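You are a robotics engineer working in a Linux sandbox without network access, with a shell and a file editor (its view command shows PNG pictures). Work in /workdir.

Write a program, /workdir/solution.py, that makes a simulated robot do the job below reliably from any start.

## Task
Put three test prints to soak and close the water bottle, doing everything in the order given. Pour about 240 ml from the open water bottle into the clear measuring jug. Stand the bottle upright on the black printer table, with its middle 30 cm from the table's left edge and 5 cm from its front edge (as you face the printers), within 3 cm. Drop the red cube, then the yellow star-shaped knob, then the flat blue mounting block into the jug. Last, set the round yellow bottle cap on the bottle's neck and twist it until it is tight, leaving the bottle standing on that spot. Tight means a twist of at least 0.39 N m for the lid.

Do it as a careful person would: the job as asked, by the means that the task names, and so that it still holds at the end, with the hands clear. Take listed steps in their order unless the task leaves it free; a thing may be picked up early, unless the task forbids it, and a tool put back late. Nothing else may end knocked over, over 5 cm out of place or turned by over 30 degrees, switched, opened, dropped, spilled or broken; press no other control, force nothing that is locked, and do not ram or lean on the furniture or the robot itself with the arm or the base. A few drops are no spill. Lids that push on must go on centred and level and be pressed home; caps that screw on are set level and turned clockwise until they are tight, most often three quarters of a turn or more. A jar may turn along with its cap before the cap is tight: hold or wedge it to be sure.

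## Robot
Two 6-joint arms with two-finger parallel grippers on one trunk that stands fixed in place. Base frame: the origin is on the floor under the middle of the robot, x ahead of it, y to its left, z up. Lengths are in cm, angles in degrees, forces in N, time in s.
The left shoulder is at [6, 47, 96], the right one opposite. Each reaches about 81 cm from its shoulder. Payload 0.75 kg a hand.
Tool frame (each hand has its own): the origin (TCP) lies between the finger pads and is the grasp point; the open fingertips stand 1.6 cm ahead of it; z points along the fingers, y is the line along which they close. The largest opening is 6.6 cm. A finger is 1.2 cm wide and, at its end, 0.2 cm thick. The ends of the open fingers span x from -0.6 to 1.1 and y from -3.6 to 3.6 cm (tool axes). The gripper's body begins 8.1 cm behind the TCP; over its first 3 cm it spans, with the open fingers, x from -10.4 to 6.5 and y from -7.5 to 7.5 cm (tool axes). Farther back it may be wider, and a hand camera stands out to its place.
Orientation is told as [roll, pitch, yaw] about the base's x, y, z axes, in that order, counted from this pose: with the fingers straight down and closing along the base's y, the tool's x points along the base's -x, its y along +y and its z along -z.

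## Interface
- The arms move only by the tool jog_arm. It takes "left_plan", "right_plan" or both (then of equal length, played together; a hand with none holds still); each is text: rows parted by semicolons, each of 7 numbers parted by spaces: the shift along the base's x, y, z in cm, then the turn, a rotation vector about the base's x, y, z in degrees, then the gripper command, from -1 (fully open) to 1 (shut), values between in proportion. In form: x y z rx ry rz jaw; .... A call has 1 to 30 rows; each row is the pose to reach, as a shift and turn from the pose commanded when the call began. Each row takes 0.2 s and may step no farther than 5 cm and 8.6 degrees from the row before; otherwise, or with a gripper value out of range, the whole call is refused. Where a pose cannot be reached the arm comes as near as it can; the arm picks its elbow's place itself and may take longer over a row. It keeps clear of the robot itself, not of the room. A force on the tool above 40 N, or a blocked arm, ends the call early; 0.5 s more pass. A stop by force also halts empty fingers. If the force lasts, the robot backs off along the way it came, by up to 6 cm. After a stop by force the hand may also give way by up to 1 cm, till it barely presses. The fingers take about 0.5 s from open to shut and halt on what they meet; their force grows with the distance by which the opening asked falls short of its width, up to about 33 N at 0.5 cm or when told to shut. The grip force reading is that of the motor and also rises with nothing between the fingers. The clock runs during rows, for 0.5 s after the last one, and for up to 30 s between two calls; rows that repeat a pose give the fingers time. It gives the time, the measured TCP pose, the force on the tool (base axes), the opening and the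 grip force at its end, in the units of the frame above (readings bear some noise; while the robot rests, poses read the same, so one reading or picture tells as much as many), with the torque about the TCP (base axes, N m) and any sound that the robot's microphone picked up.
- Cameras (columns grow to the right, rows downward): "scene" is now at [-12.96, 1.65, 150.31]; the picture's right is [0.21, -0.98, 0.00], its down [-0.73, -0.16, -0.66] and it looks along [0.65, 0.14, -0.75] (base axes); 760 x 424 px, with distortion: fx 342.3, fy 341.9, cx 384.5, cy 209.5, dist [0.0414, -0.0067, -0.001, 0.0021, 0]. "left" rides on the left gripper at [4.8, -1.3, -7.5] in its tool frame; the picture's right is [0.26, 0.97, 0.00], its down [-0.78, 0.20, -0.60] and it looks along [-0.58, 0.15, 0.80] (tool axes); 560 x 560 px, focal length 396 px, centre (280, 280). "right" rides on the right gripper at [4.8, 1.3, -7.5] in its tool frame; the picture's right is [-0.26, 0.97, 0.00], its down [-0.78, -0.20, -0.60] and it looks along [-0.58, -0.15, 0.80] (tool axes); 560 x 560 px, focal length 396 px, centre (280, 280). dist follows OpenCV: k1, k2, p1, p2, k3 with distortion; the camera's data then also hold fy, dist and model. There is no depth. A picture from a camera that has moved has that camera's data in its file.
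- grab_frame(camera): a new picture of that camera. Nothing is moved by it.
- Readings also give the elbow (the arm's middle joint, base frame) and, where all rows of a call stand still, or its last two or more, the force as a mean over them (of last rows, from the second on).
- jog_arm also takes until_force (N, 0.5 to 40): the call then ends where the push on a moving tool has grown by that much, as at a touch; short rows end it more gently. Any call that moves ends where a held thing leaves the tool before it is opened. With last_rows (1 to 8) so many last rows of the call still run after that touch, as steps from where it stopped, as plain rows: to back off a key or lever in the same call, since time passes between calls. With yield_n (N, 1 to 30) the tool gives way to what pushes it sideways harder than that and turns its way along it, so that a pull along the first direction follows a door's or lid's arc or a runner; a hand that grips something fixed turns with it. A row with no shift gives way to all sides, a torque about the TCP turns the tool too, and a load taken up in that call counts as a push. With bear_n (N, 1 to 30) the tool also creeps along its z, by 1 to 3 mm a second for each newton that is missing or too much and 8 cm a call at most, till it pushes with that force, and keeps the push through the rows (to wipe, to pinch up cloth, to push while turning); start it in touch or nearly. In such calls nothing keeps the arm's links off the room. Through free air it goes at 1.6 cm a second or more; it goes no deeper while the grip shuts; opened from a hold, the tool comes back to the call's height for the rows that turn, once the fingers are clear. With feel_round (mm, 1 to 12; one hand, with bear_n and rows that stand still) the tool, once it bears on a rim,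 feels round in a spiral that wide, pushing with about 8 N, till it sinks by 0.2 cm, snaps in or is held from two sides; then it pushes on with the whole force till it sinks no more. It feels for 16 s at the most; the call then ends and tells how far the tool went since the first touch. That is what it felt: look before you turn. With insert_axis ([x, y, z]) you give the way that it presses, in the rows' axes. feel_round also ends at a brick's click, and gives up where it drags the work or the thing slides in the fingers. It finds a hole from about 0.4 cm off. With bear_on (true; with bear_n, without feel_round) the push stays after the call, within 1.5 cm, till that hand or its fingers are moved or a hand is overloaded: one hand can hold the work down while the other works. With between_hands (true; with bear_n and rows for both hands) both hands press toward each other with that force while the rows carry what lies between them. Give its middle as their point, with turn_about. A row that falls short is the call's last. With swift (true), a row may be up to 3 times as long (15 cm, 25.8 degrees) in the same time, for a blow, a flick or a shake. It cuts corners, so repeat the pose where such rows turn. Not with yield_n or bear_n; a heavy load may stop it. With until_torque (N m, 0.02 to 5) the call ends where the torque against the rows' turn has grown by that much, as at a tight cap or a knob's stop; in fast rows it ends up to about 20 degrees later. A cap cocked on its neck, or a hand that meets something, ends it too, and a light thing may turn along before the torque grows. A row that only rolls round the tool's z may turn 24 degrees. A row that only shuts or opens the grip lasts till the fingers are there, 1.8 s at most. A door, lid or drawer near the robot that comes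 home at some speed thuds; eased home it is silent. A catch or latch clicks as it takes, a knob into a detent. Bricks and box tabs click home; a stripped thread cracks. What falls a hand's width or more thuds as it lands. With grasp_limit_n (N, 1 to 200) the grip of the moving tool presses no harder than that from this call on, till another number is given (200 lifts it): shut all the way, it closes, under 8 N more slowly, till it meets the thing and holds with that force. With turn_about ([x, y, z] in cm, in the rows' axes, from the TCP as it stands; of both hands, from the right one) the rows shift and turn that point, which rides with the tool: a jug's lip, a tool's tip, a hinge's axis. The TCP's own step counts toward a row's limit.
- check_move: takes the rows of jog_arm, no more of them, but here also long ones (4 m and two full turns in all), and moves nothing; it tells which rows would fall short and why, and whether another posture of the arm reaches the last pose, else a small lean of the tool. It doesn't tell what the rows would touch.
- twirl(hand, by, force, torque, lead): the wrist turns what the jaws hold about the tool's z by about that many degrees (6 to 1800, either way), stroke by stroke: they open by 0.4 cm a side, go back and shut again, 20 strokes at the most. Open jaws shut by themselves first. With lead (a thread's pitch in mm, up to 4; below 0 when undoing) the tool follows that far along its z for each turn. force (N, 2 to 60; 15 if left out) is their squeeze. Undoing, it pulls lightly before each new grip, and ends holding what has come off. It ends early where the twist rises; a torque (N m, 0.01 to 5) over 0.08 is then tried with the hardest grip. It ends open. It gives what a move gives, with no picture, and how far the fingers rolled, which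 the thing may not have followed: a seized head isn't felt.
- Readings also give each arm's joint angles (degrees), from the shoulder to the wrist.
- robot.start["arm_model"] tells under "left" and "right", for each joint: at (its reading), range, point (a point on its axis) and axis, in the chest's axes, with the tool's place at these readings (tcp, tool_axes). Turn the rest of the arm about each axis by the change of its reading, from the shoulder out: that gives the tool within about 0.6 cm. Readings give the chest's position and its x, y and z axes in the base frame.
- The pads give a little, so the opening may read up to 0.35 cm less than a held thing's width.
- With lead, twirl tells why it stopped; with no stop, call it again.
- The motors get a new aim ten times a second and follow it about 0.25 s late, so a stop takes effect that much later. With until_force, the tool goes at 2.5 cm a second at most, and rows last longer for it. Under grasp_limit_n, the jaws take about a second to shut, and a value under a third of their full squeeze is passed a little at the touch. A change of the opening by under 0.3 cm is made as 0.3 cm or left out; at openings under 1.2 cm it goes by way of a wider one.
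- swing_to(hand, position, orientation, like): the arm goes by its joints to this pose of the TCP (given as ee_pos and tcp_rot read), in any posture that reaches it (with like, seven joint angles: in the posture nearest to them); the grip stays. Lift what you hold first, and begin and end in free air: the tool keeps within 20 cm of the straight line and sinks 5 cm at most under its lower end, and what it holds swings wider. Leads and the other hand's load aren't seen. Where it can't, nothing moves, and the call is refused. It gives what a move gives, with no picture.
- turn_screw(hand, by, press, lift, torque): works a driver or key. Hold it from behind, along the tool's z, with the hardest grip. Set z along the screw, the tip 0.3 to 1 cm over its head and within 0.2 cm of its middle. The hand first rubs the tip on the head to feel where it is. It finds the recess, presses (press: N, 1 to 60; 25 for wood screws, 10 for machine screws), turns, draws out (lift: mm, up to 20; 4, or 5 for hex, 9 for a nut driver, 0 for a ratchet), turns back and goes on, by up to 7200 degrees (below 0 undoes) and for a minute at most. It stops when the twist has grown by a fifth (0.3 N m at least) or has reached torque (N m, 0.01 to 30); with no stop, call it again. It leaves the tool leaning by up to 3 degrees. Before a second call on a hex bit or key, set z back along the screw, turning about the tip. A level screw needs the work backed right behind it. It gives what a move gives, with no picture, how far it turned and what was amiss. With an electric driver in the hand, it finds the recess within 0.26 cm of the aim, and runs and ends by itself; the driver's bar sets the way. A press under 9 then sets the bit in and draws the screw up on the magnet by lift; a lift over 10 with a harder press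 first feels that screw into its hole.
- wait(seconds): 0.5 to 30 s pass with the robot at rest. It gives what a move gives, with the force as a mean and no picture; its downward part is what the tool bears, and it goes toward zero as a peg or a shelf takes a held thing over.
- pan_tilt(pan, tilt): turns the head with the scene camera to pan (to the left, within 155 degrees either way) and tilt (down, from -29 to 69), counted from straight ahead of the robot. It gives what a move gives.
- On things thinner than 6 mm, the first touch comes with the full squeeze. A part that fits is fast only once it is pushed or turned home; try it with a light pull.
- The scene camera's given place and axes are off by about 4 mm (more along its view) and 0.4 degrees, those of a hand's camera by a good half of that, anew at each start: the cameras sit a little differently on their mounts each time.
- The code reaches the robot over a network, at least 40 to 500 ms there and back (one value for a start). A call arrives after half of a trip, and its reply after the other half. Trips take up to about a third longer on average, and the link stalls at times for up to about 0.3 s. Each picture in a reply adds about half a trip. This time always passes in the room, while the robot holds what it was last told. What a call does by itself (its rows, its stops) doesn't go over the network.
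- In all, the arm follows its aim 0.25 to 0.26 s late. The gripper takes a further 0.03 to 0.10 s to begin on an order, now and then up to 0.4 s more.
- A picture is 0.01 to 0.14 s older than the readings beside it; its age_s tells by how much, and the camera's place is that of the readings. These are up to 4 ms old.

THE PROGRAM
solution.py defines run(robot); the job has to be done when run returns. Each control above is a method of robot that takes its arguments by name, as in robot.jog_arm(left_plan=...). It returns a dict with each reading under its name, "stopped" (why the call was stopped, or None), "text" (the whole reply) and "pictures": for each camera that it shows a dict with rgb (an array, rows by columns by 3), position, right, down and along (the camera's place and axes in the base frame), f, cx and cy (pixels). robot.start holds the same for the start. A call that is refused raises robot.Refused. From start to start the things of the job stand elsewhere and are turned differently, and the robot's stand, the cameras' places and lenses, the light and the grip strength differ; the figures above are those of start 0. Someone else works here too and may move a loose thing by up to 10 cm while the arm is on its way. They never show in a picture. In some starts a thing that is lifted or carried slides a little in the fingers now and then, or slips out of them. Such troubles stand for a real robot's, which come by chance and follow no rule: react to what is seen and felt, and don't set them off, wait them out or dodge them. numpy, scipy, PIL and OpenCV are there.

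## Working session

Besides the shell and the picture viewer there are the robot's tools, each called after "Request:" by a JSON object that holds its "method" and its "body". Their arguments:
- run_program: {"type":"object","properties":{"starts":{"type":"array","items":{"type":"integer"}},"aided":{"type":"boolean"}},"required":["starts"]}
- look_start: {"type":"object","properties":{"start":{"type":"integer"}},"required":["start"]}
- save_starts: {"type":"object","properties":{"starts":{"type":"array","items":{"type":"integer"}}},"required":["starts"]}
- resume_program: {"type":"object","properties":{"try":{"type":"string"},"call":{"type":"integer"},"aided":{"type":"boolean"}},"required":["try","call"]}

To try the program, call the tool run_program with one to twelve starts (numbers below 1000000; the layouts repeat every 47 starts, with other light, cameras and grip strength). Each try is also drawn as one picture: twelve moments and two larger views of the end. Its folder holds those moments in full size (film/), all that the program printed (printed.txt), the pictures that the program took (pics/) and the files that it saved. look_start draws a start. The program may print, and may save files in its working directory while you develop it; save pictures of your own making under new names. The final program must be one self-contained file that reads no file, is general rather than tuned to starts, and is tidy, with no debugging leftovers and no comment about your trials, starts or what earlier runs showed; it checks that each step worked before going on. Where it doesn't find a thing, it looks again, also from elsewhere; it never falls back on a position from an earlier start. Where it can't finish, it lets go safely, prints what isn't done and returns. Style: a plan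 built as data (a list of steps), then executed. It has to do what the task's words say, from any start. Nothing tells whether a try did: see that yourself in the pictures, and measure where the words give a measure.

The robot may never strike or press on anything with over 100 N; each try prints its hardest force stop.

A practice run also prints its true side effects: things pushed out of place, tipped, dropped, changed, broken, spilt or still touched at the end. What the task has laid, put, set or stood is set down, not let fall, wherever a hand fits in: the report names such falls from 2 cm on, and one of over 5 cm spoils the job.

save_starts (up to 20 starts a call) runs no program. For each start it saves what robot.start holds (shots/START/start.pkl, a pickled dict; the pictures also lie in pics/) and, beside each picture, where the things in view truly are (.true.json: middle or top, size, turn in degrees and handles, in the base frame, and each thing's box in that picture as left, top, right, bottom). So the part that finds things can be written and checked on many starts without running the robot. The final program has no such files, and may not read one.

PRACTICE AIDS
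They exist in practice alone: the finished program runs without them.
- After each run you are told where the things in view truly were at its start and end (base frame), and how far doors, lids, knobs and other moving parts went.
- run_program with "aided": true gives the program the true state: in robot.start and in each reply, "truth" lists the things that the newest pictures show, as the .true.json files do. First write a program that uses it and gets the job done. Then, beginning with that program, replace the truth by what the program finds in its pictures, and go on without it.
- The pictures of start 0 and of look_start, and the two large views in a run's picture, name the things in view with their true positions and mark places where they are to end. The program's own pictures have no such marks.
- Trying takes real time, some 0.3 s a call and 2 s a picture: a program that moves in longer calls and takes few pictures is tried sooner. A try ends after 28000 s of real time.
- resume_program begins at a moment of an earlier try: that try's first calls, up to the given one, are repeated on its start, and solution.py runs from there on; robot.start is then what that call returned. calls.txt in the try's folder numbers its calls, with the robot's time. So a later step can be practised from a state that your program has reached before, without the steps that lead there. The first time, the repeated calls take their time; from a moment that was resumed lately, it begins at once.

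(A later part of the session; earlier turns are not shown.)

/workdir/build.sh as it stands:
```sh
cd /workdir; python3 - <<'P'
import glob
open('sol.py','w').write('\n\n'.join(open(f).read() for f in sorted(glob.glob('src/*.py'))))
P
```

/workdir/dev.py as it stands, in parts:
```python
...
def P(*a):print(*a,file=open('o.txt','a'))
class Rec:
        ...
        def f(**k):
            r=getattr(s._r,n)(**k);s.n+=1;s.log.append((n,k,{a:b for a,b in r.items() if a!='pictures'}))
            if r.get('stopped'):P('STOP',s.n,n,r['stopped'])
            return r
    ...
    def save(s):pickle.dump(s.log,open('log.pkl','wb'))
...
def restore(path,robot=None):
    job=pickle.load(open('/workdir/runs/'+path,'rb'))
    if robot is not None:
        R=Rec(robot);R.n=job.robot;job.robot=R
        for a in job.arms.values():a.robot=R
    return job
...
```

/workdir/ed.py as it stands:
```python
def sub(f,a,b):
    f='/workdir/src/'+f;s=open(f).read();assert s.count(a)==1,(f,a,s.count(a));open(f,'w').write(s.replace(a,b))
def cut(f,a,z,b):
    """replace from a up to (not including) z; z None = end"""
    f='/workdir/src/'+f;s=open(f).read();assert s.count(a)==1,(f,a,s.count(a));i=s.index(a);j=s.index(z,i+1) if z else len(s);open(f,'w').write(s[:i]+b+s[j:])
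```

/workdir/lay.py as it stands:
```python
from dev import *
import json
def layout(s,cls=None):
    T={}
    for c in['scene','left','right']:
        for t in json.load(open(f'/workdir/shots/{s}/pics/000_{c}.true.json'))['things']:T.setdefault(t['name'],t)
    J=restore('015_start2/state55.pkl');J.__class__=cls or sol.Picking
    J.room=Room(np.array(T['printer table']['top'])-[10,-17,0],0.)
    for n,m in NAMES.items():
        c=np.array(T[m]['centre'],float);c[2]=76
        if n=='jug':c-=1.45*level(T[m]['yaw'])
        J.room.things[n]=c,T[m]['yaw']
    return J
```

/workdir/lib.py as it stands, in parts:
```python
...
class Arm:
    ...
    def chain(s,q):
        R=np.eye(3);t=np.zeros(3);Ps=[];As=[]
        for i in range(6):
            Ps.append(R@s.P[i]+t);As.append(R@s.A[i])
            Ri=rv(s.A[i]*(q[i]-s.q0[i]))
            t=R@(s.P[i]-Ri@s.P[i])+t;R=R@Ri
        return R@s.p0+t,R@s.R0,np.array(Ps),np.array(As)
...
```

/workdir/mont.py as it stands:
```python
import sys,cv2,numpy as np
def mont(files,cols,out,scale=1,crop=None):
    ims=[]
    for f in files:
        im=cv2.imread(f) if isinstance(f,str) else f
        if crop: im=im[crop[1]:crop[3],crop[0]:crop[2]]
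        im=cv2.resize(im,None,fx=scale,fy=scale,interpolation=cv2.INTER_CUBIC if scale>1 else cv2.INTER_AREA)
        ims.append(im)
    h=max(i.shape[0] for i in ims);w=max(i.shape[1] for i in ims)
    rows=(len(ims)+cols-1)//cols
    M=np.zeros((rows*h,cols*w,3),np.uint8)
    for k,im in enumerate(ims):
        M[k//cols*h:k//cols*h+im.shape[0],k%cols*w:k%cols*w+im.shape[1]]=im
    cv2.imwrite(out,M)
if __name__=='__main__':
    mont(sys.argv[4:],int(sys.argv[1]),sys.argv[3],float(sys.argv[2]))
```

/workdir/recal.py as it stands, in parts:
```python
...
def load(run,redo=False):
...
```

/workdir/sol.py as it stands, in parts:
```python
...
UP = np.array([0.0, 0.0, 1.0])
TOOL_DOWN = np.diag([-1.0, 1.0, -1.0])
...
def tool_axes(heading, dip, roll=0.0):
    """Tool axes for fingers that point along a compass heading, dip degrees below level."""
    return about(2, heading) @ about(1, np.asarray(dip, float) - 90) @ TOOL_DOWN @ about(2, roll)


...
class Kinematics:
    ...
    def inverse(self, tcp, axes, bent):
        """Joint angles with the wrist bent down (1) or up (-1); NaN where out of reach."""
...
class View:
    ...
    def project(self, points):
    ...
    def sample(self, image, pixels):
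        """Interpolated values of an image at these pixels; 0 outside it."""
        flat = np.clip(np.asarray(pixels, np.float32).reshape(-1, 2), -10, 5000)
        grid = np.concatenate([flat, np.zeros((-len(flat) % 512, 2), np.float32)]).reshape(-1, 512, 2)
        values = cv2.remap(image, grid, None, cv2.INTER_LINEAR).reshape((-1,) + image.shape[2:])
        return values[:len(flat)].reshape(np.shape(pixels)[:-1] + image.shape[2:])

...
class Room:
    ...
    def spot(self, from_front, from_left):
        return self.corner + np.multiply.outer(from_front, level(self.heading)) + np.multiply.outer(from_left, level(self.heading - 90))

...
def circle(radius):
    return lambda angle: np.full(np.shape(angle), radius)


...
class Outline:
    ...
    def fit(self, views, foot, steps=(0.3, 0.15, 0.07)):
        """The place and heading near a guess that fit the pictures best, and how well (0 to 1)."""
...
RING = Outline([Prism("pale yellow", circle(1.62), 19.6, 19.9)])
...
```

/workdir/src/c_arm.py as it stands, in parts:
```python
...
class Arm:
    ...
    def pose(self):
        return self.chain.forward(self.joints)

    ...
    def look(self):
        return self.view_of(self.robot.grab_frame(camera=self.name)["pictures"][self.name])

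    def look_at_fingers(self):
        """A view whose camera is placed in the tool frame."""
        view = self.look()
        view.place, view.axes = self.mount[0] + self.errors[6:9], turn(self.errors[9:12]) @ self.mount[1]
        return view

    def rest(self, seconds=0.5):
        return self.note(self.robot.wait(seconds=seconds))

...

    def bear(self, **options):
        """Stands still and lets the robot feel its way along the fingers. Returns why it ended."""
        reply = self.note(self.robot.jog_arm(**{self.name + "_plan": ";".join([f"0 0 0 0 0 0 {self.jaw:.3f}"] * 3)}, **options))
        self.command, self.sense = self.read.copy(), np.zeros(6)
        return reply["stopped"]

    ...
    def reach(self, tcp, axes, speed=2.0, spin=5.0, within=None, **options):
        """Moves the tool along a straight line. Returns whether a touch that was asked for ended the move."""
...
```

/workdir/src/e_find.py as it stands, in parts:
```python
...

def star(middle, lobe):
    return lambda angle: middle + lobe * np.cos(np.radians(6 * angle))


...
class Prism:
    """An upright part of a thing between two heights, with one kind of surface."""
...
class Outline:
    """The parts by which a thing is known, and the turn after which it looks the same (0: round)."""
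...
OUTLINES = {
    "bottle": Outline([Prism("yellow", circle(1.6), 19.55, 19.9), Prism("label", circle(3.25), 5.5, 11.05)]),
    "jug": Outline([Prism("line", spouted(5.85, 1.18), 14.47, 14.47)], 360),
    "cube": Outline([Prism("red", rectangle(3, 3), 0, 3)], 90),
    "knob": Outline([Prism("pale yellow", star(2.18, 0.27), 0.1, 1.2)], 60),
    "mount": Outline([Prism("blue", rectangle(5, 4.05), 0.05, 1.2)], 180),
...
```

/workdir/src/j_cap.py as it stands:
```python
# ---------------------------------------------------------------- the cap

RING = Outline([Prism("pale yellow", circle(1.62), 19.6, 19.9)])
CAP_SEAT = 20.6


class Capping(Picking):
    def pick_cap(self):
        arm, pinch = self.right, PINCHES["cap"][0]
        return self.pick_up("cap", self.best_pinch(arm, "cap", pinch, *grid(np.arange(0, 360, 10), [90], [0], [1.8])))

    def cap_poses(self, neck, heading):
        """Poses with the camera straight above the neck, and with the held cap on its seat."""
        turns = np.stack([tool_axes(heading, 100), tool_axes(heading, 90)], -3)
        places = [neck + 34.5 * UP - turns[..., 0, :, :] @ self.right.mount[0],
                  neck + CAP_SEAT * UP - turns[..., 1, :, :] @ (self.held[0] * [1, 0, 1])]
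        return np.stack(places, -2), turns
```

```bash
cd /workdir; cat runs/024_start2/o.txt | grep -v STOP | cut -c1-200; cat > e25.py <<'E'
from dev import *
from mont import mont
import sys
def top(v,f,h,S=70,R=2.3):
    g=np.stack(np.meshgrid(np.arange(R,-R,-1/S),np.arange(R,-R,-1/S),[h],indexing='ij'),-1)[:,:,0]+f
    im=v.sample(v.rgb,v.project(g))[...,::-1].copy()
    for a in range(0,360,6):cv2.circle(im,(int(R*S+1.62*S*np.cos(np.radians(a))),int(R*S+1.62*S*np.sin(np.radians(a)))),1,(255,0,0),-1)
    return im
if __name__=='__main__':
  V=pickle.load(open(f'runs/{sys.argv[1]}/V.pkl','rb'))
  mont([top(v,RING.fit([v],np.array([35.1,-10,75.96]))[0],19.8) for v in V],3,'v/a.png',1)
E
python3 e25.py 024_start2
```

```text
5.84
ring [ 35.18 -10.36  75.96] 0.8658177793518571 [ 0.32  0.61 34.1 ]
above [ 0.09 -0.01  1.16] 3.04 [13.2 15.3  1.4] cap [ 0.1 -0.2 11.6] 1 0 [35.3, -10.1, 86.7]
2 [0.04, 0.1, -0.64] True 5.199999999999989
felt [0.08 0.13 0.13] 3.04 [0.  0.4 1. ] cap [ 0.1 -0.1 10.6] 0 0 [35.4, -10.0, 86.7]
ring [ 35.33 -10.28  75.96] 0.5461740760803222 [ 0.08  0.6  34.03]
above [-0.03  0.04  1.2 ] 3.04 [ 4.9  7.8 -1.1] cap [ 0.2 -0.1 11.3] 2 1 [35.3, -10.0, 87.1]
2 [-0.06, 0.01, -0.34] False 18.299999999999955
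felt [-0.04  0.    0.11] 3.04 [ 9.9  9.6 19.7] cap [ 0.1 -0.2 10.6] 1 1 [35.3, -10.0, 86.7]
ring [ 35.26 -10.5   75.96] 0.7565721365121695 [ 0.18  0.83 33.27]
above [-0.06  0.07  1.25] 3.04 [14.2 18.3  2.8] cap [ 0.1 -0.3 11.6] 3 2 [35.3, -10.0, 86.9]
3 [-0.04, 0.3, -0.13] False 18.599999999999966
felt [-0.1   0.41 -0.  ] 3.02 [ 5.  14.1 21.1] cap [ 0.1  0.  10.6] 1 0 [35.3, -9.9, 86.7]
ring [35.92 -9.61 75.96] 0.2674165666103363 [-0.44 -0.26 33.27]
above [-0.01  0.    1.04] 3.02 [ 2.   4.9 -4.5] cap [ 0.7  0.4 11.3] 1 2 [35.4, -9.9, 87.0]
3 [-0.12, 0.26, -0.15] False 18.19999999999999
felt [-0.01  0.44  0.68] 3.02 [-11.5 -15.4  -0.6] cap [ 0.8  0.6 11.3] 1 1 [35.3, -9.6, 86.7]
ring [35.18 -9.76 75.96] 0.740313708782196 [ 0.15  0.37 33.42]
above [ 0.01 -0.05  1.33] 3.02 [-0.1  1.4 -5.8] cap [ 0.2  0.1 12. ] 2 1 [35.2, -9.7, 86.7]
5 [-0.03, -0.07, 0.03] False 18.399999999999977
felt [0.16 0.09 0.68] 3.02 [ 1.8  8.8 12.6] cap [ 0.5  0.1 11.3] 1 1 [35.1, -9.6, 86.7]
ring [34.96 -9.91 75.96] 0.7610765695571899 [ 0.17  0.27 33.2 ]
above [ 0.08 -0.03  1.26] 3.02 [14.8 19.6  3.7] cap [ 0.2 -0.2 11.9] 2 1 [35.0, -9.6, 86.7]
5 [0.0, 0.29, -0.13] False 18.399999999999977
felt [0.13 0.32 0.57] 3.0 [ -9.9 -10.9   8.4] cap [ 0.1  0.  11.2] 4 1 [35.2, -9.4, 86.7]
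```

View /workdir/v/a.png

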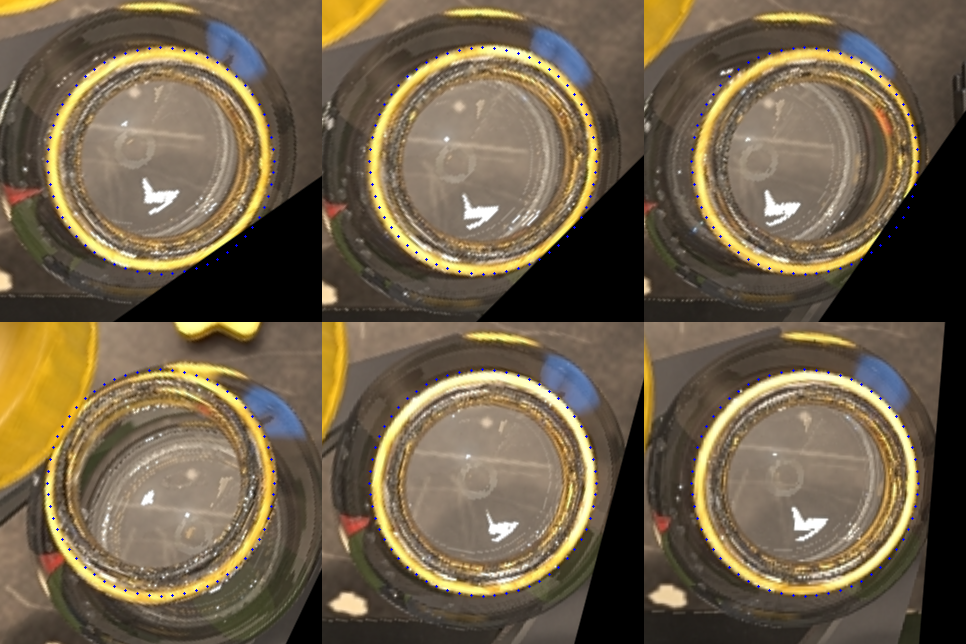

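```bash
cd /workdir; python3 - <<'E'
from ed import *
sub('j_cap.py','RING = Outline([Prism("pale yellow", circle(1.62), 19.6, 19.9)])','SQUEEZED_RING = Outline([Prism("pale yellow", lobed(1.55, 0.07, 2), 19.6, 19.9)], 180)')
sub('j_cap.py','tool_axes(heading, 100)','tool_axes(heading, 102)')
sub('j_cap.py','(self.held[0] * [1, 0, 1])','self.held[0]')
sub('e_find.py','''def star(middle, lobe):
    return lambda angle: middle + lobe * np.cos(np.radians(6 * angle))''','''def lobed(middle, lobe, count):
    return lambda angle: middle + lobe * np.cos(np.radians(count * angle))''')
sub('e_find.py','star(2.18, 0.27)','lobed(2.18, 0.27, 6)')
sub('c_arm.py','''    def bear(self, **options):''','''    def bear(self, rows, **options):''')
sub('c_arm.py','''{self.jaw:.3f}"] * 3)''','''{self.jaw:.3f}"] * rows)''')
open('src/j_cap.py','a').write('''
    def check_cap(self):
        """Measures where the cap is between the fingers."""
        view = self.right.look_at_fingers()
        view.place, view.axes = TOOL_DOWN @ view.place, TOOL_DOWN @ view.axes
        fits = [OUTLINES["cap"].fit([view], TOOL_DOWN @ self.held[0] + h * UP) for h in (-0.4, -0.2, 0, 0.2, 0.4)]
        print("cap", self.held[0], [(TOOL_DOWN @ f[0], round(f[2], 2)) for f in fits])
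        return TOOL_DOWN @ fits[2][0]
''')
E
sh build.sh; cat > solution.py <<'E'
import sys
sys.path.insert(0,'/workdir')
from dev import *
def run(robot):
    J=restore('021_start2/state164.pkl',robot);J.seen=[];a=J.right;R=J.robot
    def st(t):
        r=R.log[-1][2];c=[x for x in r['truth'] if x['name']=='lid'][0];b=[x for x in r['truth'] if x['name']=='water bottle'][0]
        P(t,a.pose[0]-seat,a.force,'cap',np.array(c['centre'])-b['centre'],c['tilt'],b['tilt'],b['centre'])
    try:
        foot=J.room.things['bottle'][0]
        for k,w in enumerate([2,2,3,3,2,2,3,3]):
            h=30+15*k
            pl,tu=J.cap_poses(foot,h);a.reach(pl[0],tu[0],1.);a.rest();J.seen.append(a.look())
            J.held=J.check_cap(),J.held[1]
            foot,_,q=SQUEEZED_RING.fit(J.seen[-1:],foot);P('ring',foot,q,J.seen[-1].place-foot)
            pl,tu=J.cap_poses(foot,h);seat,ax=pl[1],tu[1]
            a.reach(seat+1.3*UP,ax,.7,within=.08);st('above')
            a.reach(seat+.2*UP,ax,.15);st('down')
            a.bear(8,bear_n=3);st('bear')
            if a.pose[0][2]-seat[2]>.4:
                s=a.bear(3,bear_n=4,feel_round=w);P(w,R.log[-1][2].get('the right tool went since the first touch'),bool(s),R.log[-1][2]['time_s']-R.log[-2][2]['time_s'])
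                st('felt')
            a.reach(a.pose[0]+2*UP,a.pose[1],.3)
    finally:pickle.dump(J.seen,open('V.pkl','wb'));J.robot.save()
E
```

```text
(no output)
```

Request:
{"method": "resume_program", "body": {"try": "021_start2", "call": 164, "aided": true}}

```text
start 2: the program crashed; ended at 372 s after 24 calls; force stops 0; side effects: water bottle is still touched; water bottle/cap is still touched; picture: runs/025_start2/film.png
truly, at the start (base frame, cm): water bottle middle [43.4, -3.1, 86.6], turned 163.0 degrees; measuring jug middle [37.0, 14.5, 83.2], turned -7.0 degrees; printer table top [40.0, 3.0, 76.0], turned -90.0 degrees; printed cube middle [32.6, 3.4, 77.5], turned 98.0 degrees; printed knob middle [44.0, -11.0, 77.3], turned -90.0 degrees; printed mount middle [44.0, -18.0, 77.0], turned -90.0 degrees; lid middle [33.0, -4.0, 76.6], turned -90.0 degrees; belt tension knob middle [48.7, 1.0, 81.6], turned to 150.0 degrees (shut 0.0, open 180.0); printed bracket middle [35.1, -18.8, 77.0], turned 2.0 degrees; blue mount brass insert middle [44.0, -18.0, 78.3], slid to -0.0 (shut 0.0, open 0.6); printed fan cover middle [39.3, -26.3, 77.3], turned -85.0 degrees; data cable middle [51.8, 2.2, 78.5]; filament scrap middle [47.7, -19.1, 76.2], turned -70.0 degrees
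truly, at the end (base frame, cm): water bottle middle [35.2, -10.1, 86.7], turned -175.0 degrees; measuring jug middle [37.0, 14.5, 83.2], turned -7.0 degrees; printer table top [40.0, 3.0, 76.0], turned -90.0 degrees; printed cube middle [32.6, 3.4, 77.5], turned 98.0 degrees; printed knob middle [44.0, -11.0, 77.3], turned -90.0 degrees; printed mount middle [44.0, -18.0, 77.0], turned -90.0 degrees; lid middle [35.3, -10.1, 98.6], turned -56.0 degrees; printed bracket middle [35.1, -18.8, 77.0], turned 2.0 degrees; blue mount brass insert middle [44.0, -18.0, 78.3], slid to -0.0 (shut 0.0, open 0.6); filament scrap middle [47.7, -19.1, 76.2], turned -70.0 degrees; belt tension knob middle [48.7, 1.0, 81.6], turned to 150.0 degrees (shut 0.0, open 180.0); printed fan cover middle [39.3, -26.3, 77.3], turned -85.0 degrees; filament scrap middle [52.8, -2.0, 76.3], turned -20.0 degrees; data cable middle [51.8, 2.2, 78.5]; small printer print key middle [57.5, -19.7, 79.6], slid to -0.0 (shut 0.0, open 0.2); small printer heat key middle [57.4, -21.8, 79.6], slid to -0.0 (shut 0.0, open 0.2)
truly, parts that move: belt tension knob turns from 0 (shut) to 180 (open) degrees: 150 at the start, 150 to 150 on the way, 150 at the end; blue mount brass insert slides from 0 (shut) to 6 (open) mm: -0 at the start, -0 to -0 on the way, -0 at the end; small printer print key slides from 0 (shut) to 2 (open) mm: -0 at the start, -0 to -0 on the way, -0 at the end; small printer heat key slides from 0 (shut) to 2 (open) mm: -0 at the start, -0 to -0 on the way, -0 at the end; small printer park key slides from 0 (shut) to 2 (open) mm: -0 at the start, -0 to -0 on the way, -0 at the end
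Traceback (most recent call last):
  File "solution.py", line 13, in run
    pl,tu=J.cap_poses(foot,h);a.reach(pl[0],tu[0],1.);a.rest();J.seen.append(a.look())
                              ~~~~~~~^^^^^^^^^^^^^^^^
  File "/workdir/sol.py", line 542, in reach
    raise Trouble(f"the {self.name} arm cannot go straight to {np.round(tcp)}")
sol.Trouble: the right arm cannot go straight to [ 38.  -8. 102.]
```

```bash
cd /workdir; cat runs/025_start2/o.txt | grep -v STOP | sed 's/array//g; s/np.float64//g; s/  */ /g' | cut -c1-220
```

```text
cap [-0.01 0.12 1.78] [(([-0.19, -0.12, 2.18]), (0.74)), (([-0.08, -0.05, 1.98]), (0.73)), (([-0.01, -0.03, 1.78]), (0.71)), (([0. , 0.03, 1.58]), (0.72)), (([0.03, 0.05, 1.38]), (0.69))]
ring [ 35.26 -10.13 75.96] 0.446662575006485 [ 0.2 0.37 34.2 ]
above [-0.04 0.04 1.21] [10.7 13.9 0.4] cap [ 0. 0.1 11.7] 1 1 [35.3, -10.0, 86.7]
down [0.03 0.18 0.69] [0.3 2.3 5.5] cap [ 0.1 0.2 11.2] 1 1 [35.3, -10.0, 86.7]
bear [0.11 0.1 0.16] [-6.3 -7.1 0.8] cap [ 0.1 0. 10.6] 1 1 [35.4, -9.9, 86.7]
cap [-0.01 -0.03 1.78] [(([-0.22, -0.12, 2.18]), (0.69)), (([-0.08, -0.04, 1.98]), (0.74)), (([-0.01, -0.03, 1.78]), (0.77)), (([ 0.07, -0.05, 1.58]), (0.74)), (([0.07, 0.04, 1.38]), (0.64))]
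ring [ 35.33 -10.13 75.96] 0.8225224614143372 [ 0.16 0.32 33.69]
above [-0.04 -0.02 1.43] [ 8.7 10.9 -2.6] cap [ 0.2 0. 11.7] 1 1 [35.3, -10.0, 86.7]
down [-0.16 -0. 0.37] [1.6 1.4 8.5] cap [ 0. 0. 10.6] 0 0 [35.3, -10.0, 86.7]
bear [-0.11 0.04 0.38] [ 8.6 9.4 16.5] cap [ 0.1 0.1 10.6] 0 0 [35.3, -10.0, 86.7]
```

```bash
cd /workdir; cat > e26.py <<'E'
from lay import *
import collections
C=collections.defaultdict(list)
for s in range(47):
    J=layout(s);C[tuple(J.room.corner[:2].tolist())].append(s)
a=J.right;print(a.chain.upper,a.chain.fore,a.chain.bend,a.chain.limits.T,a.chain.shoulder)
for c,ss in C.items():
    J=layout(ss[0]);a=J.right;g=J.room.spot(5,30)
    print(c,ss,[a.chain.inverse(g+h*UP,tool_axes(0,90),1)[2].round() for h in(22.4,24,27)])
E
python3 e26.py
```

```text
30.586093245133483 29.997989932660488 11.220353314131266 [[-175. -104.    2. -175. -105. -175.]
 [ 175.   70.  178.  175.  126.  175.]] [  5.79 -46.98  96.04]
(30.0, 20.0) [0, 1, 2, 5, 8, 14, 15, 16, 19, 23, 29, 33, 34, 35, 37, 39, 44] [np.float64(72.0), np.float64(70.0), np.float64(64.0)]
(30.0, 15.0) [3, 6, 7, 24, 41, 45, 46] [np.float64(84.0), np.float64(82.0), np.float64(77.0)]
(25.0, 25.0) [4, 9, 11, 25, 27, 36, 42] [np.float64(68.0), np.float64(65.0), np.float64(59.0)]
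(25.0, 15.0) [10, 31, 32] [np.float64(93.0), np.float64(90.0), np.float64(85.0)]
(30.0, 25.0) [12, 18, 21, 22, 38, 43] [np.float64(57.0), np.float64(54.0), np.float64(46.0)]
(35.0, 20.0) [13, 26] [np.float64(60.0), np.float64(57.0), np.float64(50.0)]
(35.0, 25.0) [17, 20, 40] [np.float64(41.0), np.float64(36.0), np.float64(18.0)]
(25.0, 20.0) [28, 30] [np.float64(82.0), np.float64(79.0), np.float64(74.0)]
```

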